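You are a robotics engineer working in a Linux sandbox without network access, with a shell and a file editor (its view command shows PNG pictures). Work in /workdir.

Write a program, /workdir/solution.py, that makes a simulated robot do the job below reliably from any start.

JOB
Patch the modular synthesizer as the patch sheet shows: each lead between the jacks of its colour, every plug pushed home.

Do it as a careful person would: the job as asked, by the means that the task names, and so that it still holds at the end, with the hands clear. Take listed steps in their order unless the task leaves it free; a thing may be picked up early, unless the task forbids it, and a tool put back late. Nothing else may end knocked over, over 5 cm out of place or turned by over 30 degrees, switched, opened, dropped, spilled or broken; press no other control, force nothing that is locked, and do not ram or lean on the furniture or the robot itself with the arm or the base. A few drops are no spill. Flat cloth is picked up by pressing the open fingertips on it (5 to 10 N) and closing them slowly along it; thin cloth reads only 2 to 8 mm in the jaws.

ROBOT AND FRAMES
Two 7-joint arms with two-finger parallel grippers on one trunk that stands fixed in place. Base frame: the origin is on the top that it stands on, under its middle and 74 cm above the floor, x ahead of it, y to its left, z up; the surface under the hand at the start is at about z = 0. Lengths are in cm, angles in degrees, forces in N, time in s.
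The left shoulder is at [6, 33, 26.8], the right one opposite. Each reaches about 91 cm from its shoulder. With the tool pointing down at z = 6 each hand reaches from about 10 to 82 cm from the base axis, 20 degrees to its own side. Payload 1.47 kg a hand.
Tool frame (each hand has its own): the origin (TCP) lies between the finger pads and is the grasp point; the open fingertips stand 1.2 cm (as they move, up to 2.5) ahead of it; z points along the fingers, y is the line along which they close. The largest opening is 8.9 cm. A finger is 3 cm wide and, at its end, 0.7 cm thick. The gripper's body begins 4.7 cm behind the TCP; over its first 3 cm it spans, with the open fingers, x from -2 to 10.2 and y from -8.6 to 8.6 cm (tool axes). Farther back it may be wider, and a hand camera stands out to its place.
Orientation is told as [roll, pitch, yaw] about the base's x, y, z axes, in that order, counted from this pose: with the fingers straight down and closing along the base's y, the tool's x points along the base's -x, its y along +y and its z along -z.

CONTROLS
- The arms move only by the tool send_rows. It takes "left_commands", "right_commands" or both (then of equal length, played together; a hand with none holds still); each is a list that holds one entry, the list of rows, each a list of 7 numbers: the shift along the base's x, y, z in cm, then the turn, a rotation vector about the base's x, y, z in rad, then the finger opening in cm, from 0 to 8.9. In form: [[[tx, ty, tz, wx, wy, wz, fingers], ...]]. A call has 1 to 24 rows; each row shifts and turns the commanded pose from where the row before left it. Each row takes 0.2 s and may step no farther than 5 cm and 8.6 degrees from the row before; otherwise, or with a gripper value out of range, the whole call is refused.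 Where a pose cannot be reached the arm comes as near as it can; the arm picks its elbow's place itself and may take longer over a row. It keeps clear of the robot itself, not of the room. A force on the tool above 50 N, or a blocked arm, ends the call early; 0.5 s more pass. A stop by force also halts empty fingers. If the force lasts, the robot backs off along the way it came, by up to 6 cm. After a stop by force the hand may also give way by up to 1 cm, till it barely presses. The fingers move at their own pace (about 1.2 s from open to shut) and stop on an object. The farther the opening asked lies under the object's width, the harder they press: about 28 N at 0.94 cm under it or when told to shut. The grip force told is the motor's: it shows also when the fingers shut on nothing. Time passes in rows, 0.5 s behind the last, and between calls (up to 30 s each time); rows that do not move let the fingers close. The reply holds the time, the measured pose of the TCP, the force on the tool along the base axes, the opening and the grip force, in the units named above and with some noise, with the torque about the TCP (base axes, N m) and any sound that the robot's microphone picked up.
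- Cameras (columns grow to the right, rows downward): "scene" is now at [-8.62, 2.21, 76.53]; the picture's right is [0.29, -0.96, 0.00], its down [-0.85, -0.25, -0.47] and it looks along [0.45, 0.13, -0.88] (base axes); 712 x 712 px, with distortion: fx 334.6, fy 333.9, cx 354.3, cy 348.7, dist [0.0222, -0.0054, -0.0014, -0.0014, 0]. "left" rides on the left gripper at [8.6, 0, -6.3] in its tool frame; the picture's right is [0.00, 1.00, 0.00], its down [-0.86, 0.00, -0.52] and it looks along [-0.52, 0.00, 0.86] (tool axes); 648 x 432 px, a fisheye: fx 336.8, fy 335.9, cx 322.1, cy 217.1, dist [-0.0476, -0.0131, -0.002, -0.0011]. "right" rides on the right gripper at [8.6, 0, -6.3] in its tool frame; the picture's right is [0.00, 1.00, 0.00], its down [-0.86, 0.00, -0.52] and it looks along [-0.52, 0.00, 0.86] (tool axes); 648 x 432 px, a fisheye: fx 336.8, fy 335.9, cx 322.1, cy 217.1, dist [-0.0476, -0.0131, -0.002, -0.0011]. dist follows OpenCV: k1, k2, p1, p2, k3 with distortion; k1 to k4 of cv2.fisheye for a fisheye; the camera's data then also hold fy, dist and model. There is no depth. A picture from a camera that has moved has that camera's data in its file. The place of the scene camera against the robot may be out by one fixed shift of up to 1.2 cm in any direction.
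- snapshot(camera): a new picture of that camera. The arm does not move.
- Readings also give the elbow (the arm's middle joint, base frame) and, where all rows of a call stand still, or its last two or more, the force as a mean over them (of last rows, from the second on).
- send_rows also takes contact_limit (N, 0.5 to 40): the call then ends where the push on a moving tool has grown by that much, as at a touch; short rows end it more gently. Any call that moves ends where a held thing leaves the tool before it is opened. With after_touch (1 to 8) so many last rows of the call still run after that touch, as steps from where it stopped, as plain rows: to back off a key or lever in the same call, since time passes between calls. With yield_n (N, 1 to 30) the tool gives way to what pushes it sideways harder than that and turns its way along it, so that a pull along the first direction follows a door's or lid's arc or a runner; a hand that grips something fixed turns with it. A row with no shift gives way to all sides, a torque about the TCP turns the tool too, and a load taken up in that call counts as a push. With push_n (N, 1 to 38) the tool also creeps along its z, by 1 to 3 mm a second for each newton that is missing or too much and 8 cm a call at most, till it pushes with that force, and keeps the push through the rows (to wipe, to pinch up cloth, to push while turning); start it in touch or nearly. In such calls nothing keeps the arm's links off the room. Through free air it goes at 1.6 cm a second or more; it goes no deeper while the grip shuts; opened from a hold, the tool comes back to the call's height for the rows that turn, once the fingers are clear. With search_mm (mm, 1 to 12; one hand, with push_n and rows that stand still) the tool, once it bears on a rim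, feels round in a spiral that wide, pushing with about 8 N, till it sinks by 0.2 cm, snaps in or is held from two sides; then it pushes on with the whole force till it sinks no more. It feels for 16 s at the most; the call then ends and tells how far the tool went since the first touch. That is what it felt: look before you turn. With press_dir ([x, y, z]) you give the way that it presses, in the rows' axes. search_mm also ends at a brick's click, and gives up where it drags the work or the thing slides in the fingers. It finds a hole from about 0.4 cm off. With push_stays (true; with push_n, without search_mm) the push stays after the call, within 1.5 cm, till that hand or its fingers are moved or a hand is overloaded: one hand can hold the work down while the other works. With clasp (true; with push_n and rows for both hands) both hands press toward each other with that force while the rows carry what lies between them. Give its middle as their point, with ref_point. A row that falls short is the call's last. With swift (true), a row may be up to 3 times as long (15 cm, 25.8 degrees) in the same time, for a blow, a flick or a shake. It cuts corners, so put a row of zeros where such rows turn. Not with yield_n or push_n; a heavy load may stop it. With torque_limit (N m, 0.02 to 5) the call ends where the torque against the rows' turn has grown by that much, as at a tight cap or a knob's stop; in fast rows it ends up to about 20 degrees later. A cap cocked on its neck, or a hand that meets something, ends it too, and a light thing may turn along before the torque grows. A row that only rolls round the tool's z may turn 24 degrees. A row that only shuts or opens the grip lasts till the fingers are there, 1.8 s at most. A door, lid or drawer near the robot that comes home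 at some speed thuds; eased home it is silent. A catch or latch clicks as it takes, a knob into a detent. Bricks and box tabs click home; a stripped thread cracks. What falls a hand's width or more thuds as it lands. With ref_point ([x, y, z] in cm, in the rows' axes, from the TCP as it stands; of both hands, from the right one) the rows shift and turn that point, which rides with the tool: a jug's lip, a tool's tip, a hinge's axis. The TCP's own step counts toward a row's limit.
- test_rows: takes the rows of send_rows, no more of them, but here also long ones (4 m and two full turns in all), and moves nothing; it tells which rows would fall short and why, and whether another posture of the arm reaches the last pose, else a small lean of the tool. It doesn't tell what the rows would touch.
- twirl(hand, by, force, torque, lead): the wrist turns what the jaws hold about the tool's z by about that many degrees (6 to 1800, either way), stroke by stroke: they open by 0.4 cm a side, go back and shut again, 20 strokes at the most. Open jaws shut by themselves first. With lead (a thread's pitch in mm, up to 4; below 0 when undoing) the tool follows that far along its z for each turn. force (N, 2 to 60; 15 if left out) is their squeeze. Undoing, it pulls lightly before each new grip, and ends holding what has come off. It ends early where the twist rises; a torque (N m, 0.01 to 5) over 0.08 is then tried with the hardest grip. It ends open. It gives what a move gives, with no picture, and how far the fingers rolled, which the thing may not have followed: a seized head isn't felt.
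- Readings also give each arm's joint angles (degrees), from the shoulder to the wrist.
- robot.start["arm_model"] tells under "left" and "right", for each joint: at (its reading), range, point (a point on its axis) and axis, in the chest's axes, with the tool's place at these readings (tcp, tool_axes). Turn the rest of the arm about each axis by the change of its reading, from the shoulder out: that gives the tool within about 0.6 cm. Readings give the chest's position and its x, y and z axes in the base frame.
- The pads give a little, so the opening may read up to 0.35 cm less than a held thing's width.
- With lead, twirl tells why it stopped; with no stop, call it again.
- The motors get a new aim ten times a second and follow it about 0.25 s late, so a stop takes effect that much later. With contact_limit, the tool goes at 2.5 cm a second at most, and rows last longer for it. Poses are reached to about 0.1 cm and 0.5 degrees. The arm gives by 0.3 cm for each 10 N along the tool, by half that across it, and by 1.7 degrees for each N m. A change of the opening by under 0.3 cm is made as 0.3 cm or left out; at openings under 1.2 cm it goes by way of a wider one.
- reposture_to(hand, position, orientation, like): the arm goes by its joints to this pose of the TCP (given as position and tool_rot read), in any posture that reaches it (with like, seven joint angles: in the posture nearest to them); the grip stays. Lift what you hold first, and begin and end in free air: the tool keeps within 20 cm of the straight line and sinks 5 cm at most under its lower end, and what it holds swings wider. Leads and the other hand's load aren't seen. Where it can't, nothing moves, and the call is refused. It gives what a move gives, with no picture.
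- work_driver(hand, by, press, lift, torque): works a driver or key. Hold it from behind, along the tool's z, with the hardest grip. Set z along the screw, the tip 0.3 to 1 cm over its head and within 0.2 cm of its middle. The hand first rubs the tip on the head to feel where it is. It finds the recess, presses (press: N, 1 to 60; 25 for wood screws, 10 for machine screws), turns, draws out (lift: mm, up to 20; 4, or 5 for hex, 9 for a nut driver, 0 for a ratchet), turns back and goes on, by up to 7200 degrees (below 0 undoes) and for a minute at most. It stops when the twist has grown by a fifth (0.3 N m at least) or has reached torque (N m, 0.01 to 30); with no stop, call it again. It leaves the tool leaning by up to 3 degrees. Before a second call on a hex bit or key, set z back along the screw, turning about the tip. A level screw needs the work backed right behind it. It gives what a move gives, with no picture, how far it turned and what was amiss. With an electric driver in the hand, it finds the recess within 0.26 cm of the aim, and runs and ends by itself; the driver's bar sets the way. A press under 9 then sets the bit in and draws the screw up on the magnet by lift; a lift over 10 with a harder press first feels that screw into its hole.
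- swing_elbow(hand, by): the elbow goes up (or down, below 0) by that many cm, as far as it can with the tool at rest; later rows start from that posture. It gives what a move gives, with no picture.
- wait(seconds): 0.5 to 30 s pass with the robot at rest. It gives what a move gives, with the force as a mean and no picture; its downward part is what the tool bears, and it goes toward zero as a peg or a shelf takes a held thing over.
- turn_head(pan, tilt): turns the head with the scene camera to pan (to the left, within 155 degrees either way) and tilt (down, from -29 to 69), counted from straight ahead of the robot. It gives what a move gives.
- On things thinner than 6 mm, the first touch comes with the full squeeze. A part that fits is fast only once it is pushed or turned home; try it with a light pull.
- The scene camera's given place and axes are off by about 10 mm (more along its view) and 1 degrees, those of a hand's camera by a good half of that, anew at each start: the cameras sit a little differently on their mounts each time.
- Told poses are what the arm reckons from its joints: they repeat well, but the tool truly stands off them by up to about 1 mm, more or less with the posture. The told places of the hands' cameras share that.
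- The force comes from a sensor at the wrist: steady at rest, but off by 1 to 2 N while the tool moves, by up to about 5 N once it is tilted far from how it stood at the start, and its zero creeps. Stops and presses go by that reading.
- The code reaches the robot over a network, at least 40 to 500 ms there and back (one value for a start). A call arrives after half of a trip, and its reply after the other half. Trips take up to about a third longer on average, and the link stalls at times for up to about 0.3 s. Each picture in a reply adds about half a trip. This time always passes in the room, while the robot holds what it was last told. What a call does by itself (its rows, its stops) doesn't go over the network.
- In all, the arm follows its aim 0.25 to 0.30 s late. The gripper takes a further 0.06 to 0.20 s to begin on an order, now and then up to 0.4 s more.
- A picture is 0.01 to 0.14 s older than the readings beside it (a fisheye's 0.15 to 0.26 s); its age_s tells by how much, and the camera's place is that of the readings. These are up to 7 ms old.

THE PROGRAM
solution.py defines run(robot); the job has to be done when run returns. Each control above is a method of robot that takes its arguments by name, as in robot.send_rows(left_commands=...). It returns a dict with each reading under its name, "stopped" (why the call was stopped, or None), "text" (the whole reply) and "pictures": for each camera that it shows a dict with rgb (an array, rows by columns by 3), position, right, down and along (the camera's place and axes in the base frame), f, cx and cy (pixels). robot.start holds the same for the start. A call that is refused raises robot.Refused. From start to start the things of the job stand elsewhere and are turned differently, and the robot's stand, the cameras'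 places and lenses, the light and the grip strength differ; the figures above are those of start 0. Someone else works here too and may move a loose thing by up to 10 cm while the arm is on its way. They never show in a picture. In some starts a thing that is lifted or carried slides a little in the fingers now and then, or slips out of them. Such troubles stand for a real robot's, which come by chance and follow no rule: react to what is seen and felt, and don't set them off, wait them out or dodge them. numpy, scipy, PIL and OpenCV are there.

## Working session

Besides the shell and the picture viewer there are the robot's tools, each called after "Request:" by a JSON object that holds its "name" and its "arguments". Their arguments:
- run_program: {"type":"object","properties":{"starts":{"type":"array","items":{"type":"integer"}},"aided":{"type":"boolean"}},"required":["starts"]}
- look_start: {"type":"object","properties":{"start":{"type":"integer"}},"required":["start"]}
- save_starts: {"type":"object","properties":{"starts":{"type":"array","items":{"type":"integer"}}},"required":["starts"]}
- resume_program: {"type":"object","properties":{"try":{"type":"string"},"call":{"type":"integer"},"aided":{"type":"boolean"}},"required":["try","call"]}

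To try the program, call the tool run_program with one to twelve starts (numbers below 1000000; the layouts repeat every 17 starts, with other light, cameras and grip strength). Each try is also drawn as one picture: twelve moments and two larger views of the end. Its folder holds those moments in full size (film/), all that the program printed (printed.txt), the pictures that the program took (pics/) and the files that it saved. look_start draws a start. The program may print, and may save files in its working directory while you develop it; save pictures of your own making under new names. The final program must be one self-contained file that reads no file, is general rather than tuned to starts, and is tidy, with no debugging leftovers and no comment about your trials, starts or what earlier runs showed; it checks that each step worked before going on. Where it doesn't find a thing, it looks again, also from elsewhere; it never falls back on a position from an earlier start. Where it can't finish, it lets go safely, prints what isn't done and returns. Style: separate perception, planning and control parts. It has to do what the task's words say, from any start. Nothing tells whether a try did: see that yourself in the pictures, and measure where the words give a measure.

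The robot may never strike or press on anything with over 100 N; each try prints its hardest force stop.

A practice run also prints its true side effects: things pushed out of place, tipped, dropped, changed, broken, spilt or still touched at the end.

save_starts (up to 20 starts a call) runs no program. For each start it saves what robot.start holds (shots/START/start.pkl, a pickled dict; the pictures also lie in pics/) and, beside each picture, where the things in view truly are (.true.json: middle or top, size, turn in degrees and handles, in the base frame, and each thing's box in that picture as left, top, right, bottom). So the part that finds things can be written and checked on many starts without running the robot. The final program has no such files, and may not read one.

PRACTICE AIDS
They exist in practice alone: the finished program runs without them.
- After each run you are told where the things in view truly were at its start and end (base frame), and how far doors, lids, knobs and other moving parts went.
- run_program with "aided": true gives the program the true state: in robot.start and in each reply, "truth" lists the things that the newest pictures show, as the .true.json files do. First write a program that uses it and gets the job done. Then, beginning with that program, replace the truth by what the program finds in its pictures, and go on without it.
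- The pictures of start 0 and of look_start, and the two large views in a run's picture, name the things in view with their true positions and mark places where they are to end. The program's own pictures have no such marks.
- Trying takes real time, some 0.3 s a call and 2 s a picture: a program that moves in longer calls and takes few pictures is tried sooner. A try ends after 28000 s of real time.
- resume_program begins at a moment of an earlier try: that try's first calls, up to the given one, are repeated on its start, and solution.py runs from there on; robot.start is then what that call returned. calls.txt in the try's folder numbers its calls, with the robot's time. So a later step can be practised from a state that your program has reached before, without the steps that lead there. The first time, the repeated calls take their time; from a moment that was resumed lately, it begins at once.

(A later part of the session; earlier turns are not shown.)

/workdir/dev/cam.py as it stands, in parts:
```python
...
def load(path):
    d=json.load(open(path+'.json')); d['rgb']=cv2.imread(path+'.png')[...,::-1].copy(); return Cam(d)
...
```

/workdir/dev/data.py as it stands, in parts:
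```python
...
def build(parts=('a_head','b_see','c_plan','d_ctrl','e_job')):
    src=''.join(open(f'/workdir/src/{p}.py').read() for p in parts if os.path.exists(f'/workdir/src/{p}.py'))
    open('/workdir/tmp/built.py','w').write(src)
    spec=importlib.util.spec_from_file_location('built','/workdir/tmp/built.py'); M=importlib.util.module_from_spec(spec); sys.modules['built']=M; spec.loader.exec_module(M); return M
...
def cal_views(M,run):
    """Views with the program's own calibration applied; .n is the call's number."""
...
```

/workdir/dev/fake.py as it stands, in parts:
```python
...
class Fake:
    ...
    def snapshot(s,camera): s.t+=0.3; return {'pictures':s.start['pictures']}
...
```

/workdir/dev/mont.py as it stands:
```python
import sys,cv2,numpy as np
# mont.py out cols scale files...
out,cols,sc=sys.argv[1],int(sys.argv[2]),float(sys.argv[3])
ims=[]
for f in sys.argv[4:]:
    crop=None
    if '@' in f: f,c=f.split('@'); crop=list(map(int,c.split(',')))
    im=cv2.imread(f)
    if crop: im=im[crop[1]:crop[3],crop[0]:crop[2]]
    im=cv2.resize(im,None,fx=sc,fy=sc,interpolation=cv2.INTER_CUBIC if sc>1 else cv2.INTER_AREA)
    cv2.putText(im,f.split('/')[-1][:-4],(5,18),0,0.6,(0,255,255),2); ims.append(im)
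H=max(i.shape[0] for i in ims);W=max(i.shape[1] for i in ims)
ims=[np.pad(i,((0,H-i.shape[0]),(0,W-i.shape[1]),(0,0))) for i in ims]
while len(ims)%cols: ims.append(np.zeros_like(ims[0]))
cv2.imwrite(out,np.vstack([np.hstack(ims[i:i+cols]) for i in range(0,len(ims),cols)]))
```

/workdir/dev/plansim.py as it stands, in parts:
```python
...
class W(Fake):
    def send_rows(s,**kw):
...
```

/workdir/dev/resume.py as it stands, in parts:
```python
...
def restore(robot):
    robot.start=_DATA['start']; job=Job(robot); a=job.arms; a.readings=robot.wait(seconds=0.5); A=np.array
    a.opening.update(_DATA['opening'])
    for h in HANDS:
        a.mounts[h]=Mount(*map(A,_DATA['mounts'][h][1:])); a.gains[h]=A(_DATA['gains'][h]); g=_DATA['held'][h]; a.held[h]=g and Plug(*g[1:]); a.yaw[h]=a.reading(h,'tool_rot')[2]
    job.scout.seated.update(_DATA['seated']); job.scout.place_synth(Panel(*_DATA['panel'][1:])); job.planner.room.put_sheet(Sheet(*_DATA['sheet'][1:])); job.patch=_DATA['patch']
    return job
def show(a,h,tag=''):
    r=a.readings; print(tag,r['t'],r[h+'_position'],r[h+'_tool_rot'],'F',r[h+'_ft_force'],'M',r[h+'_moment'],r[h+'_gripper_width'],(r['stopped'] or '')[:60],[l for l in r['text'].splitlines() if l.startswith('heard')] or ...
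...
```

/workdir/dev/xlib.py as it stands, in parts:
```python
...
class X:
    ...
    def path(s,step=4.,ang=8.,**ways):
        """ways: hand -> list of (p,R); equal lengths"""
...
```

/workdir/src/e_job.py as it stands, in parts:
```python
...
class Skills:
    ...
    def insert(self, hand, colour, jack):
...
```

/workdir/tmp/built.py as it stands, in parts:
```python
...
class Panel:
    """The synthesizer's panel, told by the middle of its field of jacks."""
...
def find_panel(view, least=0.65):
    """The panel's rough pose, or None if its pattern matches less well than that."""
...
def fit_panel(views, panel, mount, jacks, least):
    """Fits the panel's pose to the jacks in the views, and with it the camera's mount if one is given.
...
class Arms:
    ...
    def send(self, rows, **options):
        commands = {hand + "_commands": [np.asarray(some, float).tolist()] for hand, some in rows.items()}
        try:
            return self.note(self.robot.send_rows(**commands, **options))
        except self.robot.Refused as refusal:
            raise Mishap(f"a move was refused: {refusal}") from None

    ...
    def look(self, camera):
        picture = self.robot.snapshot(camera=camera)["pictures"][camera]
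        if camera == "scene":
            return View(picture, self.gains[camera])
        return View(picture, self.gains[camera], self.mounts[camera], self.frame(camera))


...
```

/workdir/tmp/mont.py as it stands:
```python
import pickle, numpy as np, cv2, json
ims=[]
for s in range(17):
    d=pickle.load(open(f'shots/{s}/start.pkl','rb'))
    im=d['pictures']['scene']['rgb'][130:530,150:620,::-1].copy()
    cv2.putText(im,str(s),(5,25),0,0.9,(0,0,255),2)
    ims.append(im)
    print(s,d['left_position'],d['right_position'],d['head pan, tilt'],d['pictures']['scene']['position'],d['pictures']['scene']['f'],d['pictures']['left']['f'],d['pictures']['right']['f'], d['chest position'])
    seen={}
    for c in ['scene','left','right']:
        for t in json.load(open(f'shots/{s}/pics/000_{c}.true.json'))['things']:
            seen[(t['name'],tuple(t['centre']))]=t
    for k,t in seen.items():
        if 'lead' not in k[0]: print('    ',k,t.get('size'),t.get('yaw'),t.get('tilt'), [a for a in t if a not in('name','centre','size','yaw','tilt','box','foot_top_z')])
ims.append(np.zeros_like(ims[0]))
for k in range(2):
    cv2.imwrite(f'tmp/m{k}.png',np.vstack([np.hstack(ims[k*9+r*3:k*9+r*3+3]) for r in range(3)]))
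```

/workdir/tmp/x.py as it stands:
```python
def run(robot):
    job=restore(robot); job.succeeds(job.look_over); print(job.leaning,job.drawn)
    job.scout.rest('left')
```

```bash
cd /workdir; cat tmp/t3.py; cat dev/data.py; ls runs/027_start73/pics | tail -30 | tr '\n' ' '
```

```text
import sys,time; sys.path.insert(0,'dev'); from data import *
np.set_printoptions(precision=1,suppress=True,linewidth=220)
M=build(); V,notes,log=cal_views(M,sys.argv[1]); n=[x for x in notes if x['name']=='inspect'][int(sys.argv[2])]
panel=M.Panel(*[x for x in notes if x['name']=='place_synth'][-1]['args'][1][1:]); C=n['out']; V=[v for k,v in V.items() if n['n0']<k<=n['n1']]
pickle.dump((C,panel.middle,panel.yaw),open('tmp/cables.pkl','wb'))
for c in sys.argv[3:]: print(c); print(C[c][::2].T)
draw_cables(M,V,panel,C,'tmp/m.png')
import pickle, glob, cv2, numpy as np, importlib.util, sys, os
from scipy.spatial.transform import Rotation
def build(parts=('a_head','b_see','c_plan','d_ctrl','e_job')):
    src=''.join(open(f'/workdir/src/{p}.py').read() for p in parts if os.path.exists(f'/workdir/src/{p}.py'))
    open('/workdir/tmp/built.py','w').write(src)
    spec=importlib.util.spec_from_file_location('built','/workdir/tmp/built.py'); M=importlib.util.module_from_spec(spec); sys.modules['built']=M; spec.loader.exec_module(M); return M
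def load_log(run):
    log=pickle.load(open(run+'/log.pkl','rb')); files=sorted(glob.glob(run+'/pics/*.png'),key=lambda f:int(f.split('/')[-1].split('_')[0]))
    q={c:[f for f in files if f.endswith(c+'.png')] for c in('left','right','scene')}
    for n,kw,d in log:
        for c,p in d.get('pictures',{}).items():
            p['file']=q[c].pop(0); p['rgb']=cv2.imread(p['file'])[...,::-1].copy()
    return log
def frame(r,h): return np.array(r[h+'_position'],float),Rotation.from_euler('xyz',r[h+'_tool_rot'],degrees=True).as_matrix()*[-1,1,-1]
def views(M,run):
    log=load_log(run); st=log[0][2]; now=st; out=[]
    mounts={h:M.Mount.told(st['pictures'][h],*frame(st,h)) for h in M.HANDS}
    for n,kw,d in log[1:]:
        if 'left_position' in d: now=d
        if n=='snapshot':
            c=kw['camera']; p=d['pictures'][c]
            v=M.View(p,np.ones(3)) if c=='scene' else M.View(p,np.ones(3),mounts[c],frame(now,c))
            v.cam=c; v.file=p['file']; v.truth=d.get('truth'); v.now=now; v.pic=p; out.append(v)
    return out,mounts,log
def save(name,im): cv2.imwrite(name,np.clip(im,0,255).astype(np.uint8)[...,::-1] if im.ndim==3 else np.clip(im,0,255).astype(np.uint8))
def cal_views(M,run):
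    """Views with the program's own calibration applied; .n is the call's number."""
    V,mounts,log=views(M,run); notes=pickle.load(open(run+'/notes.pkl','rb'))
    last=[n for n in notes if 'mounts' in n]; last=max(last,key=lambda n:n['n1'])
    idx=[i for i,(n,kw,d) in enumerate(log) if n=='snapshot']
    for v,i in zip(V,idx):
        v.n=i
        if v.cam!='scene': v.remount(M.Mount(*last['mounts'][v.cam][1:])); v.rgb*=np.float32(last['gains'][v.cam])
    return {v.n:v for v in V},notes,log
def resumed_views(M,run,base):
    """Views of a resumed experiment, with the base run's calibration."""
    log=pickle.load(open(run+'/log.pkl','rb')); notes=pickle.load(open(base+'/notes.pkl','rb'))
    last=max([n for n in notes if 'mounts' in n],key=lambda n:n['n1']); files=sorted(glob.glob(run+'/pics/*.png'),key=lambda f:int(f.split('/')[-1].split('_')[0]))
    out=[]; now=None
    for n,kw,d in log[1:]:
        if 'left_position' in d: now=d
        if n=='snapshot': out.append((kw['camera'],d,now))
    V=[]
    for (c,d,now),f in zip(out,files[-len(out):]):
        p=d['pictures'][c]; p['rgb']=cv2.imread(f)[...,::-1].copy()
        v=M.View(p,np.ones(3)) if c=='scene' else M.View(p,last['gains'][c],M.Mount(*last['mounts'][c][1:]),frame(now,c)); v.file=f; v.truth=d.get('truth'); V.append(v)
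    panel=M.Panel(*[n for n in notes if n['name']=='place_synth'][-1]['args'][1][1:])
    return V,panel
PATCH={'red':[(0,0),(2,1)],'yellow':[(0,1),(3,0)],'green':[(2,0),(4,0)],'blue':[(3,1),(5,0)],'purple':[(4,1),(5,1)]}
def draw_cables(M,V,panel,cables,name):
    col={'red':(255,0,0),'yellow':(200,170,0),'green':(0,160,0),'blue':(0,0,255),'purple':(170,0,200)}
    ims=[]
    for v in V:
        im=np.clip(v.rgb,0,255).astype(np.uint8).copy()
        for c,P in cables.items():
            for p in v.project(P[::max(1,len(P)//40)]): cv2.circle(im,(int(round(p[0])),int(round(p[1]))),1,(255,255,255),-1)
        ims.append(im)
    im=np.full((432,648,3),255,np.uint8); s=10
    top=lambda p:(int(210-(p[1]-panel.middle[1])*s),int(150-(p[0]-panel.middle[0])*s)); side=lambda p:(int(550+(p[0]-panel.middle[0])*s),int(420-p[2]*s))
    cv2.circle(im,top([6,33]),46,(0,0,0),1); cv2.rectangle(im,side([1.4,0,0]),side([10.6,0,26]),(0,0,0),1)
    for j in M.JACKS: cv2.circle(im,top(panel.jack(j)),4,(0,0,0),1); cv2.circle(im,side(panel.jack(j)),4,(0,0,0),1)
    for c,P in cables.items():
        for f in(top,side):
            for p in P: cv2.circle(im,f(p),1,col[c],-1)
    ims.append(im)
    ims=[cv2.resize(i,None,fx=.75,fy=.75,interpolation=cv2.INTER_AREA) for i in ims]
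    while len(ims)%3: ims.append(0*ims[0])
    save(name,np.vstack([np.hstack(ims[i:i+3]) for i in range(0,len(ims),3)]))
407_right.json 407_right.png 412_right.json 412_right.png 417_right.json 417_right.png 420_right.json 420_right.png 426_right.json 426_right.png 431_right.json 431_right.png 433_right.json 433_right.png 438_right.json 438_right.png 444_right.json 444_right.png 447_right.json 447_right.png 452_right.json 452_right.png 458_left.json 458_left.png 461_left.json 461_left.png 465_left.json 465_left.png 468_left.json 468_left.png 
```

```bash
cd /workdir; cat > dev/panels.py <<'E'
"""panels.py RUN n0 n1: fits the panel in each picture"""
import sys; sys.path.insert(0,'dev'); from data import *
np.set_printoptions(precision=2,suppress=True,linewidth=220)
M=build(); V,notes,log=cal_views(M,sys.argv[1]); lo,hi=int(sys.argv[2]),int(sys.argv[3])
for k,v in V.items():
    if not lo<=k<=hi: continue
    p=M.Panel(*[x for x in notes if x['name']=='place_synth' and x['n0']<k][-1]['args'][1][1:])
    f=M.fit_panel([v],p,None,M.JACKS,3); r=M.find_panel(v,0.0)
    g=M.fit_panel([v],r,None,M.JACKS,3)
    print(k,v.file.split('/')[-1],'believed',p.middle,round(p.yaw,1),'fit',f and (f[0].middle,round(f[0].yaw,1)),'rough',r.middle,r.yaw,'refit',g and (g[0].middle,round(g[0].yaw,1)))
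E
python dev/panels.py runs/027_start73 294 347; echo; python dev/panels.py runs/027_start74 294 380
```

```text
296 341_left.png believed [20.49 26.73  5.34] 3.1 fit None rough [20.28 26.72  5.3 ] 2.0 refit (array([20.43, 26.69,  5.22]), np.float64(2.7))
313 358_left.png believed [20.43 26.69  5.22] 2.6 fit (array([21.69, 27.32,  4.77]), np.float64(2.9)) rough [20.28 26.72  5.3 ] 2.0 refit (array([21.72, 28.43,  6.28]), np.float64(2.8))
316 362_left.png believed [20.43 26.69  5.22] 2.6 fit None rough [20.28 26.72  5.3 ] 2.0 refit None
319 365_left.png believed [20.43 26.69  5.22] 2.6 fit None rough [20.28 26.72  5.3 ] 2.0 refit None
322 368_left.png believed [20.43 26.69  5.22] 2.6 fit None rough [20.28 26.72  5.3 ] 2.0 refit None
333 380_left.png believed [20.43 26.69  5.22] 2.6 fit None rough [22.67 28.18  5.3 ] -6.0 refit None
336 383_left.png believed [20.43 26.69  5.22] 2.6 fit None rough [22.63 27.79  5.3 ] -6.0 refit None
339 386_left.png believed [20.43 26.69  5.22] 2.6 fit None rough [22.63 27.79  5.3 ] -6.0 refit None
342 389_left.png believed [20.43 26.69  5.22] 2.6 fit None rough [22.63 27.79  5.3 ] -6.0 refit None
345 393_right.png believed [20.43 26.69  5.22] 2.6 fit None rough [22.63 27.79  5.3 ] -6.0 refit None
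347 395_right.png believed [22.63 27.79  5.3 ] -6.0 fit None rough [22.59 27.39  5.3 ] -6.0 refit None

312 356_left.png believed [18.98 30.57  5.22] 1.3 fit None rough [18.94 30.68  5.3 ] 2.0 refit None
315 359_left.png believed [18.98 30.57  5.22] 1.3 fit None rough [18.94 30.68  5.3 ] 2.0 refit None
318 362_left.png believed [18.98 30.57  5.22] 1.3 fit None rough [18.94 30.68  5.3 ] 2.0 refit None
321 365_left.png believed [18.98 30.57  5.22] 1.3 fit None rough [18.56 41.47  5.3 ] 2.0 refit None
332 377_left.png believed [18.98 30.57  5.22] 1.3 fit None rough [22.09 28.82  5.3 ] 12.0 refit None
335 380_left.png believed [18.98 30.57  5.22] 1.3 fit None rough [22.09 28.82  5.3 ] 12.0 refit None
338 383_left.png believed [18.98 30.57  5.22] 1.3 fit None rough [22.09 28.82  5.3 ] 12.0 refit None
341 386_left.png believed [18.98 30.57  5.22] 1.3 fit None rough [19.76 39.78  5.3 ] 12.0 refit None
350 396_left.png believed [18.98 30.57  5.22] 1.3 fit None rough [22.09 28.82  5.3 ] 12.0 refit None
353 399_left.png believed [18.98 30.57  5.22] 1.3 fit None rough [22.09 28.82  5.3 ] 12.0 refit (array([22.31, 29.07,  4.94]), np.float64(13.5))
356 402_left.png believed [18.98 30.57  5.22] 1.3 fit None rough [22.09 28.82  5.3 ] 12.0 refit None
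359 405_left.png believed [18.98 30.57  5.22] 1.3 fit None rough [19.76 39.78  5.3 ] 12.0 refit None
369 416_left.png believed [18.98 30.57  5.22] 1.3 fit None rough [22.09 28.82  5.3 ] 12.0 refit None
372 419_left.png believed [18.98 30.57  5.22] 1.3 fit None rough [22.09 28.82  5.3 ] 12.0 refit (array([22.39, 29.12,  4.98]), np.float64(13.4))
375 422_left.png believed [18.98 30.57  5.22] 1.3 fit None rough [22.09 28.82  5.3 ] 12.0 refit None
378 425_left.png believed [18.98 30.57  5.22] 1.3 fit None rough [19.76 39.78  5.3 ] 12.0 refit None
```

```bash
cd /workdir; python - <<'E'
import pickle,numpy as np
np.set_printoptions(precision=2,suppress=True,linewidth=220)
log=pickle.load(open('runs/027_start73/log.pkl','rb'))
rows=log[327][1]['left_commands'][0]+log[328][1]['left_commands'][0]
open('tmp/x.py','w').write('''
ROWS=%r
def run(robot):
    job=restore(robot); a=job.arms
    def tr():
        a.look('left'); print('   ',[(t['name'][:1],t['centre']) for t in robot.truth if t['name'].endswith('plug') and t['name'][0] in 'ry'],[(t['name'],t['centre'],t['yaw']) for t in robot.truth if 'synth' in t['name']])
    show(a,'left'); tr()
    for k in range(0,len(ROWS),2):
        a.send({'left':ROWS[k:k+2]},contact_limit=5.0); show(a,'left',k); tr()
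'''%(rows,))
notes=pickle.load(open('runs/027_start73/notes.pkl','rb'))
C=[n for n in notes if n['name']=='inspect'][0]['out']
for c in('red','yellow'): print(c); print(C[c][::2].T)
log=pickle.load(open('runs/027_start74/log.pkl','rb'))
for i in range(321,331):
    n,kw,d=log[i]
    for h in [h for h in('left','right') if h+'_commands' in kw]:
        if n=='send_rows': print(i,h,len(kw[h+'_commands'][0]),d.get('t'),d.get(h+'_position'),d.get(h+'_tool_rot'),'F',d.get(h+'_ft_force'),d.get(h+'_gripper_width'),d.get('stopped'))
notes=pickle.load(open('runs/027_start74/notes.pkl','rb'))
C=[n for n in notes if n['name']=='inspect'][0]['out']
for c in('green',): print(c); print(C[c][::2].T)
E
python dev/resume.py runs/027_start73 326 tmp/x.py; sed -n 322,332p runs/027_start73/calls.txt | cut -c1-120
```

```text
red
[[21.79 21.44 19.59 17.76 16.05 14.38 12.78 11.77 11.83 12.3  13.72 15.05 16.39 17.29 17.88 18.36]
 [40.65 40.65 40.37 40.4  40.64 40.77 40.43 38.91 37.04 35.13 33.94 32.8  31.81 30.67 29.97 29.4 ]
 [ 8.92 10.86 11.51 12.3  13.29 14.34 15.47 16.22 16.88 16.7  15.97 15.01 13.92 12.56 10.79  8.96]]
yellow
[[17.79 16.42 15.19 14.67 14.1  13.43 12.88 12.47 12.42 13.71 15.36 17.08 18.83 20.72 22.52 22.59]
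 [40.47 40.   38.65 36.77 34.88 33.11 31.18 29.4  27.73 26.58 25.87 25.24 24.75 24.49 23.87 23.95]
 [ 8.92  9.98  9.3   9.    9.22  9.84  9.86  9.08  8.03  7.68  8.56  9.35 10.17 10.77 10.63  8.76]]
323 left 8 577.8 [15.63, 24.91, 22.08] [-0.3, -25.3, 117.3] F [0.1, -0.2, 0.5] 2.48 None
324 left 6 579.7 [14.41, 27.45, 15.8] [0.3, -24.8, 117.1] F [0.4, 0.0, 0.4] 2.48 None
325 left 1 581.5 [14.41, 27.45, 15.8] [0.3, -24.8, 117.1] F [0.4, 0.1, 0.3] 0.28 None
326 left 24 589.4 [28.5, 23.72, 14.88] [0.3, -25.0, 93.1] F [0.3, -0.2, -0.2] 0.28 None
327 left 2 590.5 [28.97, 23.76, 14.39] [0.3, -25.1, 92.6] F [0.3, -0.6, 0.0] 0.28 None
328 left 1 591.9 [29.01, 23.76, 14.4] [0.3, -25.0, 92.6] F [0.4, -0.5, -0.2] 2.36 None
329 left 8 594.2 [31.13, 21.28, 27.79] [-0.3, -24.8, 92.4] F [0.6, -0.3, -0.1] 2.36 None
green
[[20.91 20.69 19.23 17.33 15.41 13.83 13.07 13.05 13.69 14.47 15.23 16.13 17.07 18.53 20.34 21.42]
 [33.4  33.4  33.67 33.99 34.34 33.96 32.5  30.57 28.74 27.32 26.58 25.44 24.06 22.75 22.25 22.49]
 [ 8.92 10.89 12.13 12.66 13.   14.   15.06 15.4  15.08 13.93 12.24 10.89  9.8   9.89 10.24  8.76]]
322 628.8 s snapshot
323 636.9 s test_rows
324 640.5 s send_rows
325 642.6 s send_rows
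326 644.4 s send_rows
327 652.4 s send_rows
328 653.8 s send_rows
329 655.3 s send_rows
330 657.9 s send_rows
331 659.8 s reposture_to
332 661.2 s wait
```

Request:
{"name": "resume_program", "arguments": {"try": "027_start73", "call": 326, "aided": true}}

```text
start 73: the program ran to its end; ended at 674 s after 28 calls; force stops 0; side effects: synth red lead is still touched; synth yellow lead is still touched; picture: runs/028_start73/film.png
truly, at the start (base frame, cm): red patch lead middle [25.4, 60.5, 0.8]; red plug middle [15.7, 62.5, 1.1], turned -90.0 degrees; red plug middle [15.7, 58.5, 1.1], turned -90.0 degrees; yellow patch lead middle [25.4, 52.5, 0.8]; yellow plug middle [15.7, 54.5, 1.1], turned -90.0 degrees; yellow plug middle [15.7, 50.5, 1.1], turned -90.0 degrees; green patch lead middle [25.4, 1.5, 0.8]; green plug middle [15.7, 3.5, 1.1], turned -90.0 degrees; green plug middle [15.6, -0.5, 1.1], turned -90.0 degrees; blue patch lead middle [25.4, -6.5, 0.8]; blue plug middle [15.6, -4.5, 1.1], turned -90.0 degrees; blue plug middle [15.6, -8.5, 1.1], turned -90.0 degrees; purple patch lead middle [25.4, -14.5, 0.8]; purple plug middle [15.6, -12.5, 1.1], turned -90.0 degrees; purple plug middle [15.6, -16.5, 1.1], turned -90.0 degrees; teal t-shirt middle [27.3, 78.2, 4.8], its own corners (two of the hem, then the upper outer ends) [[28.1, 68.8, 0.7], [25.4, 79.2, 0.6], [40.2, 70.1, 1.6], [21.3, 71.3, 0.5]], the middle of its top edge [30.5, 89.2, 0.9], 12% lying open
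truly, at the end (base frame, cm): red patch lead middle [23.6, 35.4, 12.9]; red plug middle [18.4, 29.4, 6.4], turned -31.0 degrees; red plug middle [21.8, 40.7, 6.4], turned 109.0 degrees; yellow patch lead middle [16.3, 30.8, 9.5]; yellow plug middle [17.8, 40.5, 6.4], turned 107.0 degrees; yellow plug middle [22.6, 24.1, 6.4], turned -97.0 degrees; green patch lead middle [17.5, 24.5, 9.6]; green plug middle [22.4, 29.6, 6.4], turned -108.0 degrees; green plug middle [22.9, 18.5, 6.4], turned 74.0 degrees; blue patch lead middle [17.1, 17.4, 7.1]; blue plug middle [23.2, 13.0, 6.4], turned 77.0 degrees; blue plug middle [18.6, 23.9, 6.4], turned -174.0 degrees; purple patch lead middle [15.7, 15.2, 6.4]; purple plug middle [19.2, 12.8, 6.4], turned 98.0 degrees; purple plug middle [18.9, 18.3, 6.4], turned -176.0 degrees; modular synthesizer middle [23.3, 26.9, 3.3], turned -87.0 degrees
29.4, 6.4]), ('r', [21.8, 40.7, 6.4]), ('y', [17.8, 40.5, 6.4]), ('y', [22.6, 24.1, 6.4])] [('modular synthesizer', [23.3, 26.9, 3.3], -87.0)]
8 656.5 [19.25, 39.8, 18.3] [0.0, -24.9, -116.9] F [0.9, -0.5, 0.7] M [0.12, 0.12, -0.09] 0.27  
    [('r', [18.4, 29.4, 6.4]), ('r', [21.8, 40.7, 6.4]), ('y', [17.8, 40.5, 6.4]), ('y', [22.6, 24.1, 6.4])] [('modular synthesizer', [23.3, 26.9, 3.3], -87.0)]
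10 658.7 [20.7, 39.35, 18.28] [0.3, -25.2, -115.9] F [1.0, -0.5, 0.6] M [0.12, 0.14, -0.09] 0.27  
    [('r', [18.4, 29.4, 6.4]), ('r', [21.8, 40.7, 6.4]), ('y', [17.8, 40.5, 6.4]), ('y', [22.6, 24.1, 6.4])] [('modular synthesizer', [23.3, 26.9, 3.3], -87.0)]
12 660.8 [22.05, 38.89, 18.35] [0.3, -25.2, -114.4] F [1.2, -0.5, 0.7] M [0.14, 0.15, -0.11] 0.27  
    [('r', [18.4, 29.4, 6.4]), ('r', [21.8, 40.7, 6.4]), ('y', [17.8, 40.5, 6.4]), ('y', [22.6, 24.1, 6.4])] [('modular synthesizer', [23.3, 26.9, 3.3], -87.0)]
14 663.0 [23.5, 38.41, 18.31] [0.1, -25.3, -113.0] F [0.9, -0.6, 0.6] M [0.14, 0.12, -0.1] 0.27  
    [('r', [18.4, 29.4, 6.4]), ('r', [21.8, 40.7, 6.4]), ('y', [17.8, 40.5, 6.4]), ('y', [22.6, 24.1, 6.4])] [('modular synthesizer', [23.3, 26.9, 3.3], -87.0)]
16 665.2 [24.75, 38.04, 17.88] [0.1, -25.3, -111.8] F [1.0, -0.5, 0.8] M [0.13, 0.13, -0.1] 0.27  
    [('r', [18.4, 29.4, 6.4]), ('r', [21.8, 40.7, 6.4]), ('y', [17.8, 40.5, 6.4]), ('y', [22.6, 24.1, 6.4])] [('modular synthesizer', [23.3, 26.9, 3.3], -87.0)]
18 667.4 [25.78, 37.75, 16.83] [0.3, -25.1, -110.3] F [1.2, -0.6, 0.4] M [0.15, 0.17, -0.11] 0.27  
    [('r', [18.4, 29.4, 6.4]), ('r', [21.8, 40.7, 6.4]), ('y', [17.8, 40.5, 6.4]), ('y', [22.6, 24.1, 6.4])] [('modular synthesizer', [23.3, 26.9, 3.3], -87.0)]
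20 669.5 [26.89, 37.41, 15.88] [0.1, -25.3, -108.9] F [1.1, -0.5, 0.6] M [0.13, 0.15, -0.1] 0.27  
    [('r', [18.4, 29.4, 6.4]), ('r', [21.8, 40.7, 6.4]), ('y', [17.8, 40.5, 6.4]), ('y', [22.6, 24.1, 6.4])] [('modular synthesizer', [23.3, 26.9, 3.3], -87.0)]
22 671.7 [27.96, 37.15, 14.98] [0.0, -25.3, -107.7] F [0.9, -0.6, 0.6] M [0.13, 0.12, -0.09] 0.27  
    [('r', [18.4, 29.4, 6.4]), ('r', [21.8, 40.7, 6.4]), ('y', [17.8, 40.5, 6.4]), ('y', [22.6, 24.1, 6.4])] [('modular synthesizer', [23.3, 26.9, 3.3], -87.0)]
24 673.6 [28.52, 36.93, 14.52] [0.3, -25.0, -106.8] F [1.1, -0.7, 0.4] M [0.15, 0.15, -0.11] 0.27  
    [('r', [18.4, 29.4, 6.4]), ('r', [21.8, 40.7, 6.4]), ('y', [17.8, 40.5, 6.4]), ('y', [22.6, 24.1, 6.4])] [('modular synthesizer', [23.3, 26.9, 3.3], -87.0)]
cpu 2.1 t 673.6
```

```bash
cd /workdir; cat > dev/replay.py <<'E'
"""replay.py RUN CALL LAST: repeats the logged calls after CALL and tells the synth's true place after each"""
import sys,pickle,subprocess
run,call,last=sys.argv[1],int(sys.argv[2]),int(sys.argv[3])
log=pickle.load(open(run+'/log.pkl','rb'))
import numpy as np
def pl(x):
    if isinstance(x,np.ndarray): return x.tolist()
    if isinstance(x,np.generic): return x.item()
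    if isinstance(x,(list,tuple)): return [pl(y) for y in x]
    if isinstance(x,dict): return {k:pl(v) for k,v in x.items()}
    return x
calls=[(i,log[i][0],pl(log[i][1])) for i in range(call+1,last+1)]
open('tmp/x.py','w').write('''
CALLS=%r
def run(robot):
    for i,n,kw in CALLS:
        r=getattr(robot,n)(**kw)
        if n in('snapshot','test_rows'): continue
        robot.snapshot(camera='scene')
        print(i,n,r['t'],r['left_position'],r['left_ft_force'],r['stopped'],[(t['centre'],t['yaw']) for t in robot.truth if 'synthesizer' in t['name']])
'''%(calls,))
subprocess.run(['python','dev/resume.py',run,str(call),'tmp/x.py'])
E
python dev/replay.py runs/027_start73 326 333
```

```text
(no output)
```

Request:
{"name": "resume_program", "arguments": {"try": "027_start73", "call": 326, "aided": true}}

```text
start 73: the program ran to its end; ended at 666 s after 13 calls; force stops 0; side effects: none; picture: runs/029_start73/film.png
truly, at the start (base frame, cm): red patch lead middle [25.4, 60.5, 0.8]; red plug middle [15.7, 62.5, 1.1], turned -90.0 degrees; red plug middle [15.7, 58.5, 1.1], turned -90.0 degrees; yellow patch lead middle [25.4, 52.5, 0.8]; yellow plug middle [15.7, 54.5, 1.1], turned -90.0 degrees; yellow plug middle [15.7, 50.5, 1.1], turned -90.0 degrees; green patch lead middle [25.4, 1.5, 0.8]; green plug middle [15.7, 3.5, 1.1], turned -90.0 degrees; green plug middle [15.6, -0.5, 1.1], turned -90.0 degrees; blue patch lead middle [25.4, -6.5, 0.8]; blue plug middle [15.6, -4.5, 1.1], turned -90.0 degrees; blue plug middle [15.6, -8.5, 1.1], turned -90.0 degrees; purple patch lead middle [25.4, -14.5, 0.8]; purple plug middle [15.6, -12.5, 1.1], turned -90.0 degrees; purple plug middle [15.6, -16.5, 1.1], turned -90.0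 degrees; teal t-shirt middle [27.3, 78.2, 4.8], its own corners (two of the hem, then the upper outer ends) [[28.1, 68.8, 0.7], [25.4, 79.2, 0.6], [40.2, 70.1, 1.6], [21.3, 71.3, 0.5]], the middle of its top edge [30.5, 89.2, 0.9], 12% lying open
truly, at the end (base frame, cm): red patch lead middle [27.2, 36.5, 13.6]; red plug middle [20.9, 30.9, 6.4], turned -40.0 degrees; red plug middle [25.9, 41.5, 6.4], turned 103.0 degrees; yellow patch lead middle [19.0, 32.7, 9.0]; yellow plug middle [21.9, 41.9, 6.4], turned 98.0 degrees; yellow plug middle [24.4, 25.0, 6.4], turned -105.0 degrees; green patch lead middle [19.4, 26.1, 9.2]; green plug middle [24.9, 30.5, 6.4], turned -116.0 degrees; green plug middle [23.8, 19.4, 6.4], turned 65.0 degrees; blue patch lead middle [18.0, 19.2, 7.1]; blue plug middle [23.3, 13.9, 6.4], turned 69.0 degrees; blue plug middle [20.4, 25.4, 6.4], turned 178.0 degrees; purple patch lead middle [16.3, 17.1, 6.4]; purple plug middle [19.3, 14.3, 6.4], turned 90.0 degrees; purple plug middle [19.9, 19.8, 6.4], turned 176.0 degrees; modular synthesizer middle [25.4, 27.7, 3.3], turned -95.0 degrees
327 send_rows 652.4 [28.0, 37.09, 14.91] [1.0, -0.5, 0.7] None [([23.3, 26.9, 3.3], -87.0)]
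328 send_rows 654.4 [28.53, 36.89, 14.48] [1.0, -0.7, 0.8] None [([23.3, 26.9, 3.3], -87.0)]
329 send_rows 656.6 [28.53, 36.9, 14.49] [1.0, -0.6, 0.7] None [([23.3, 26.9, 3.3], -87.0)]
330 send_rows 659.8 [31.3, 39.37, 27.94] [1.1, -0.6, 0.5] None [([25.4, 27.7, 3.3], -95.0)]
331 reposture_to 662.3 [19.71, 40.71, 28.79] [1.1, -0.7, 0.5] None [([25.4, 27.7, 3.3], -95.0)]
332 wait 664.4 [19.7, 40.7, 28.77] [0.9, -0.6, 0.3] None [([25.4, 27.7, 3.3], -95.0)]
cpu 1.2 t 664.4
```

```bash
cd /workdir; python - <<'E'
import pickle,numpy as np
np.set_printoptions(precision=2,suppress=True,linewidth=220)
log=pickle.load(open('runs/027_start73/log.pkl','rb'))
calls=[(i,log[i][0],log[i][1]) for i in(327,328,329)]
rows=log[330][1]['left_commands'][0]; print(np.array(rows))
open('tmp/x.py','w').write('''
CALLS=%r
ROWS=%r
def run(robot):
    for i,n,kw in CALLS:
        r=getattr(robot,n)(**kw)
        robot.snapshot(camera='left')
    for row in ROWS:
        r=robot.send_rows(left_commands=[[row]])
        robot.snapshot(camera='left')
        print(r['t'],r['left_position'],r['left_ft_force'],r['left_gripper_width'],r['stopped'],[(t['centre'],t['yaw']) for t in robot.truth if 'synthesizer' in t['name']])
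'''%(calls,rows))
E
python dev/resume.py runs/027_start73 326 tmp/x.py
```

```text
[[ 0.25  0.81  1.81 -0.   -0.    0.    2.4 ]
 [ 0.25  0.81  1.81  0.    0.    0.    2.4 ]
 [ 0.25  0.81  1.81  0.    0.    0.    2.4 ]
 [ 0.5   0.    2.    0.    0.    0.    2.4 ]
 [ 0.5   0.    2.    0.    0.    0.    2.4 ]
 [ 0.5   0.    2.    0.    0.    0.    2.4 ]
 [ 0.35  0.    1.4   0.    0.    0.    2.4 ]
 [ 0.15  0.    0.6   0.    0.    0.    2.4 ]]
```

Request:
{"name": "resume_program", "arguments": {"try": "027_start73", "call": 326, "aided": true}}

```text
start 73: the program ran to its end; ended at 671 s after 22 calls; force stops 0; side effects: none; picture: runs/030_start73/film.png
truly, at the start (base frame, cm): red patch lead middle [25.4, 60.5, 0.8]; red plug middle [15.7, 62.5, 1.1], turned -90.0 degrees; red plug middle [15.7, 58.5, 1.1], turned -90.0 degrees; yellow patch lead middle [25.4, 52.5, 0.8]; yellow plug middle [15.7, 54.5, 1.1], turned -90.0 degrees; yellow plug middle [15.7, 50.5, 1.1], turned -90.0 degrees; green patch lead middle [25.4, 1.5, 0.8]; green plug middle [15.7, 3.5, 1.1], turned -90.0 degrees; green plug middle [15.6, -0.5, 1.1], turned -90.0 degrees; blue patch lead middle [25.4, -6.5, 0.8]; blue plug middle [15.6, -4.5, 1.1], turned -90.0 degrees; blue plug middle [15.6, -8.5, 1.1], turned -90.0 degrees; purple patch lead middle [25.4, -14.5, 0.8]; purple plug middle [15.6, -12.5, 1.1], turned -90.0 degrees; purple plug middle [15.6, -16.5, 1.1], turned -90.0 degrees; teal t-shirt middle [27.3, 78.2, 4.8], its own corners (two of the hem, then the upper outer ends) [[28.1, 68.8, 0.7], [25.4, 79.2, 0.6], [40.2, 70.1, 1.6], [21.3, 71.3, 0.5]], the middle of its top edge [30.5, 89.2, 0.9], 12% lying open
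truly, at the end (base frame, cm): red patch lead middle [27.5, 36.4, 13.6]; red plug middle [20.8, 30.8, 6.4], turned -39.0 degrees; red plug middle [25.7, 41.5, 6.4], turned 103.0 degrees; yellow patch lead middle [18.9, 32.6, 9.0]; yellow plug middle [21.7, 41.9, 6.4], turned 99.0 degrees; yellow plug middle [24.3, 24.9, 6.4], turned -104.0 degrees; green patch lead middle [19.3, 26.0, 9.2]; green plug middle [24.8, 30.5, 6.4], turned -116.0 degrees; green plug middle [23.8, 19.4, 6.4], turned 66.0 degrees; blue patch lead middle [18.0, 19.1, 7.1]; blue plug middle [23.3, 13.9, 6.4], turned 70.0 degrees; blue plug middle [20.3, 25.3, 6.4], turned 178.0 degrees; purple patch lead middle [16.2, 17.0, 6.4]; purple plug middle [19.4, 14.2, 6.4], turned 90.0 degrees; purple plug middle [19.8, 19.7, 6.4], turned 176.0 degrees; modular synthesizer middle [25.3, 27.6, 3.3], turned -95.0 degrees
658.3 [28.76, 37.72, 16.27] [1.2, -0.4, 0.4] 2.35 None [([23.3, 26.9, 3.3], -87.0)]
660.1 [28.98, 38.6, 18.1] [1.1, -0.5, 0.5] 2.35 None [([23.3, 26.9, 3.3], -87.0)]
661.8 [29.24, 39.37, 19.87] [-0.4, -1.4, -1.1] 2.41 None [([23.3, 26.9, 3.3], -87.0)]
663.6 [29.44, 39.19, 21.46] [-4.0, -2.2, -7.5] 2.45 None [([23.7, 27.1, 3.3], -89.0)]
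665.4 [30.3, 39.39, 23.95] [1.1, -0.7, 0.6] 2.35 None [([25.3, 27.6, 3.3], -95.0)]
667.1 [30.75, 39.38, 25.89] [1.3, -0.7, 0.7] 2.35 None [([25.3, 27.6, 3.3], -95.0)]
668.9 [31.11, 39.37, 27.3] [1.0, -0.6, 0.5] 2.35 None [([25.3, 27.6, 3.3], -95.0)]
670.6 [31.26, 39.32, 27.91] [1.2, -0.6, 0.8] 2.35 None [([25.3, 27.6, 3.3], -95.0)]
cpu 1.2 t 670.6
```

```bash
cd /workdir; ls runs/030_start73/pics/*.png | tail -11; python dev/mont.py tmp/m.png 3 0.66 $(ls runs/030_start73/pics/*.png | tail -10 | head -6)
```

```text
runs/030_start73/pics/376_left.png
runs/030_start73/pics/378_left.png
runs/030_start73/pics/380_left.png
runs/030_start73/pics/382_left.png
runs/030_start73/pics/384_left.png
runs/030_start73/pics/386_left.png
runs/030_start73/pics/388_left.png
runs/030_start73/pics/390_left.png
runs/030_start73/pics/392_left.png
runs/030_start73/pics/394_left.png
runs/030_start73/pics/396_left.png
```

View /workdir/tmp/m.png

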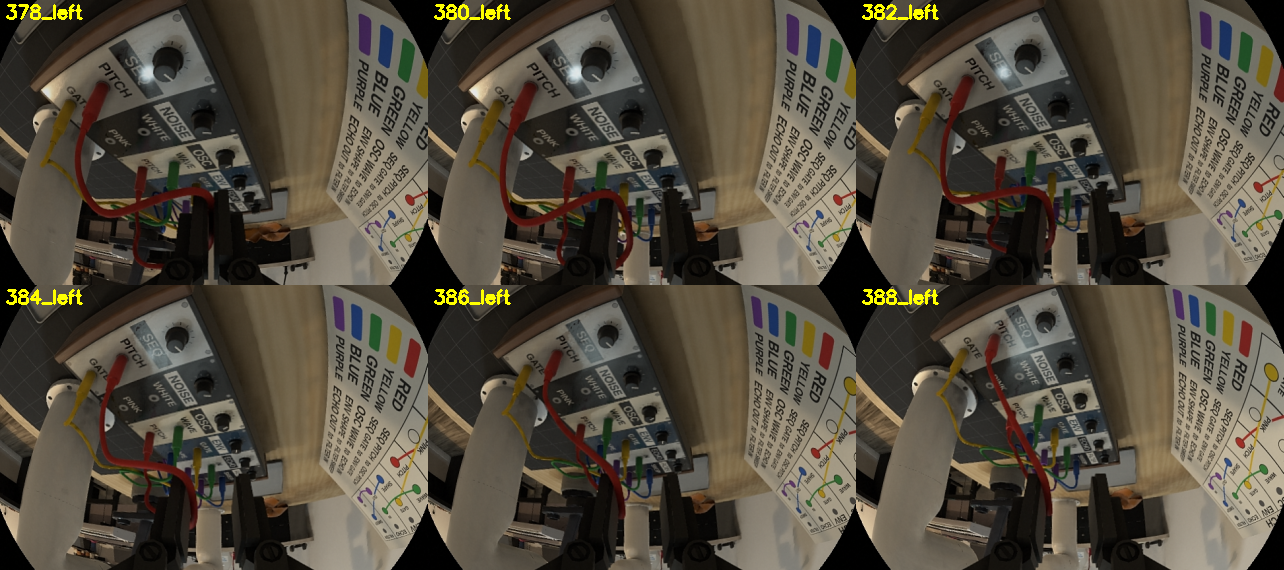

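```bash
cd /workdir; python - <<'E'
import pickle,numpy as np
log=pickle.load(open('runs/027_start73/log.pkl','rb'))
calls=[(i,log[i][0],log[i][1]) for i in(327,328)]
rows=log[330][1]['left_commands'][0]
open('tmp/x.py','w').write('''
CALLS=%r
ROWS=%r
def run(robot):
    for i,n,kw in CALLS:
        r=getattr(robot,n)(**kw)
    for row in [[0]*7]+ROWS[:5]:
        r=robot.send_rows(left_commands=[[row[:6]+[7.0]]],contact_limit=2.0)
        robot.snapshot(camera='left')
        print(r['t'],r['left_position'],r['left_ft_force'],r['left_gripper_width'],r['stopped'],[(t['centre'],t['yaw']) for t in robot.truth if 'synthesizer' in t['name'] or t['name']=='red patch lead'])
'''%(calls,rows))
E
python dev/resume.py runs/027_start73 326 tmp/x.py
```

```text
(no output)
```

Request:
{"name": "resume_program", "arguments": {"try": "027_start73", "call": 326, "aided": true}}

```text
start 73: the program crashed; ended at 657 s after 4 calls; force stops 0; side effects: synth red lead is still touched; synth yellow lead is still touched; picture: runs/031_start73/film.png
truly, at the start (base frame, cm): red patch lead middle [25.4, 60.5, 0.8]; red plug middle [15.7, 62.5, 1.1], turned -90.0 degrees; red plug middle [15.7, 58.5, 1.1], turned -90.0 degrees; yellow patch lead middle [25.4, 52.5, 0.8]; yellow plug middle [15.7, 54.5, 1.1], turned -90.0 degrees; yellow plug middle [15.7, 50.5, 1.1], turned -90.0 degrees; green patch lead middle [25.4, 1.5, 0.8]; green plug middle [15.7, 3.5, 1.1], turned -90.0 degrees; green plug middle [15.6, -0.5, 1.1], turned -90.0 degrees; blue patch lead middle [25.4, -6.5, 0.8]; blue plug middle [15.6, -4.5, 1.1], turned -90.0 degrees; blue plug middle [15.6, -8.5, 1.1], turned -90.0 degrees; purple patch lead middle [25.4, -14.5, 0.8];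 purple plug middle [15.6, -12.5, 1.1], turned -90.0 degrees; purple plug middle [15.6, -16.5, 1.1], turned -90.0 degrees; teal t-shirt middle [27.3, 78.2, 4.8], its own corners (two of the hem, then the upper outer ends) [[28.1, 68.8, 0.7], [25.4, 79.2, 0.6], [40.2, 70.1, 1.6], [21.3, 71.3, 0.5]], the middle of its top edge [30.5, 89.2, 0.9], 12% lying open
truly, at the end (base frame, cm): red patch lead middle [22.7, 35.8, 13.5]; red plug middle [18.4, 29.4, 6.4], turned -31.0 degrees; red plug middle [21.8, 40.7, 6.4], turned 109.0 degrees; yellow patch lead middle [16.3, 30.8, 9.5]; yellow plug middle [17.8, 40.5, 6.4], turned 107.0 degrees; yellow plug middle [22.6, 24.1, 6.4], turned -97.0 degrees; green patch lead middle [17.5, 24.5, 9.6]; green plug middle [22.4, 29.6, 6.4], turned -108.0 degrees; green plug middle [22.9, 18.5, 6.4], turned 74.0 degrees; blue patch lead middle [17.1, 17.4, 7.1]; blue plug middle [23.2, 13.0, 6.4], turned 77.0 degrees; blue plug middle [18.6, 23.9, 6.4], turned -174.0 degrees; purple patch lead middle [15.7, 15.2, 6.4]; purple plug middle [19.2, 12.8, 6.4], turned 98.0 degrees; purple plug middle [18.9, 18.3, 6.4], turned -176.0 degrees; modular synthesizer middle [23.3, 26.9, 3.3], turned -87.0 degrees
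cpu 1.0 t 655.9
Traceback (most recent call last):
  File "solution.py", line 1914, in run
    try: _run(_R)
         ~~~~^^^^
  File "solution.py", line 1859, in run
    print(r['t'],r['left_position'],r['left_ft_force'],r['left_gripper_width'],r['stopped'],[(t['centre'],t['yaw']) for t in robot.truth if 'synthesizer' in t['name'] or t['name']=='red patch lead'])
                                                                                                          ~^^^^^^^
KeyError: 'yaw'
```

```bash
cd /workdir; python dev/mont.py tmp/m.png 3 0.66 $(ls runs/031_start73/pics/*.png | tail -6)
```

```text
(no output)
```

View /workdir/tmp/m.png

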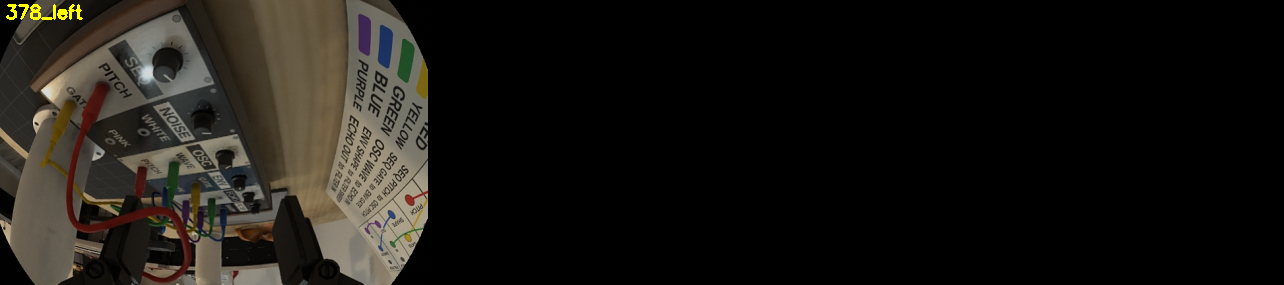

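```bash
cd /workdir; sed -i "s/t\['yaw'\]/t.get('yaw')/" tmp/x.py; python dev/resume.py runs/027_start73 326 tmp/x.py
```

```text
(no output)
```

Request:
{"name": "resume_program", "arguments": {"try": "027_start73", "call": 326, "aided": true}}

```text
start 73: the program ran to its end; ended at 669 s after 14 calls; force stops 0; side effects: synth yellow lead is still touched; picture: runs/032_start73/film.png
truly, at the start (base frame, cm): red patch lead middle [25.4, 60.5, 0.8]; red plug middle [15.7, 62.5, 1.1], turned -90.0 degrees; red plug middle [15.7, 58.5, 1.1], turned -90.0 degrees; yellow patch lead middle [25.4, 52.5, 0.8]; yellow plug middle [15.7, 54.5, 1.1], turned -90.0 degrees; yellow plug middle [15.7, 50.5, 1.1], turned -90.0 degrees; green patch lead middle [25.4, 1.5, 0.8]; green plug middle [15.7, 3.5, 1.1], turned -90.0 degrees; green plug middle [15.6, -0.5, 1.1], turned -90.0 degrees; blue patch lead middle [25.4, -6.5, 0.8]; blue plug middle [15.6, -4.5, 1.1], turned -90.0 degrees; blue plug middle [15.6, -8.5, 1.1], turned -90.0 degrees; purple patch lead middle [25.4, -14.5, 0.8]; purple plug middle [15.6, -12.5, 1.1], turned -90.0 degrees; purple plug middle [15.6, -16.5, 1.1], turned -90.0 degrees; teal t-shirt middle [27.3, 78.2, 4.8], its own corners (two of the hem, then the upper outer ends) [[28.1, 68.8, 0.7], [25.4, 79.2, 0.6], [40.2, 70.1, 1.6], [21.3, 71.3, 0.5]], the middle of its top edge [30.5, 89.2, 0.9], 12% lying open
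truly, at the end (base frame, cm): red patch lead middle [22.9, 35.7, 13.4]; red plug middle [18.4, 29.4, 6.4], turned -31.0 degrees; red plug middle [21.8, 40.7, 6.4], turned 109.0 degrees; yellow patch lead middle [16.3, 30.8, 9.5]; yellow plug middle [17.8, 40.5, 6.4], turned 107.0 degrees; yellow plug middle [22.6, 24.1, 6.4], turned -97.0 degrees; green patch lead middle [17.5, 24.5, 9.6]; green plug middle [22.4, 29.6, 6.4], turned -108.0 degrees; green plug middle [22.9, 18.5, 6.4], turned 74.0 degrees; blue patch lead middle [17.1, 17.4, 7.1]; blue plug middle [23.2, 13.0, 6.4], turned 77.0 degrees; blue plug middle [18.6, 23.9, 6.4], turned -174.0 degrees; purple patch lead middle [15.7, 15.2, 6.4]; purple plug middle [19.2, 12.8, 6.4], turned 98.0 degrees; purple plug middle [18.9, 18.3, 6.4], turned -176.0 degrees; modular synthesizer middle [23.3, 26.9, 3.3], turned -87.0 degrees
655.9 [28.55, 36.91, 14.47] [1.1, -0.4, 0.7] 7.04 None [([22.7, 35.8, 13.5], None), ([23.3, 26.9, 3.3], -87.0)]
658.3 [28.78, 37.78, 16.29] [1.0, -0.8, 0.3] 7.04 None [([22.7, 35.9, 13.6], None), ([23.3, 26.9, 3.3], -87.0)]
660.7 [28.94, 38.58, 18.1] [1.3, -0.4, 0.4] 7.04 None [([22.9, 35.7, 13.4], None), ([23.3, 26.9, 3.3], -87.0)]
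663.0 [29.23, 39.41, 19.92] [1.2, -0.5, 0.4] 7.04 None [([22.9, 35.7, 13.4], None), ([23.3, 26.9, 3.3], -87.0)]
665.4 [29.78, 39.35, 21.92] [1.1, -0.5, 0.4] 7.04 None [([22.9, 35.7, 13.4], None), ([23.3, 26.9, 3.3], -87.0)]
667.8 [30.32, 39.34, 23.91] [1.1, -0.8, 0.8] 7.04 None [([22.9, 35.7, 13.4], None), ([23.3, 26.9, 3.3], -87.0)]
cpu 1.2 t 667.8
```

```bash
cd /workdir; python dev/mont.py tmp/m.png 3 0.66 $(ls runs/032_start73/pics/*.png | tail -6)
```

```text
(no output)
```

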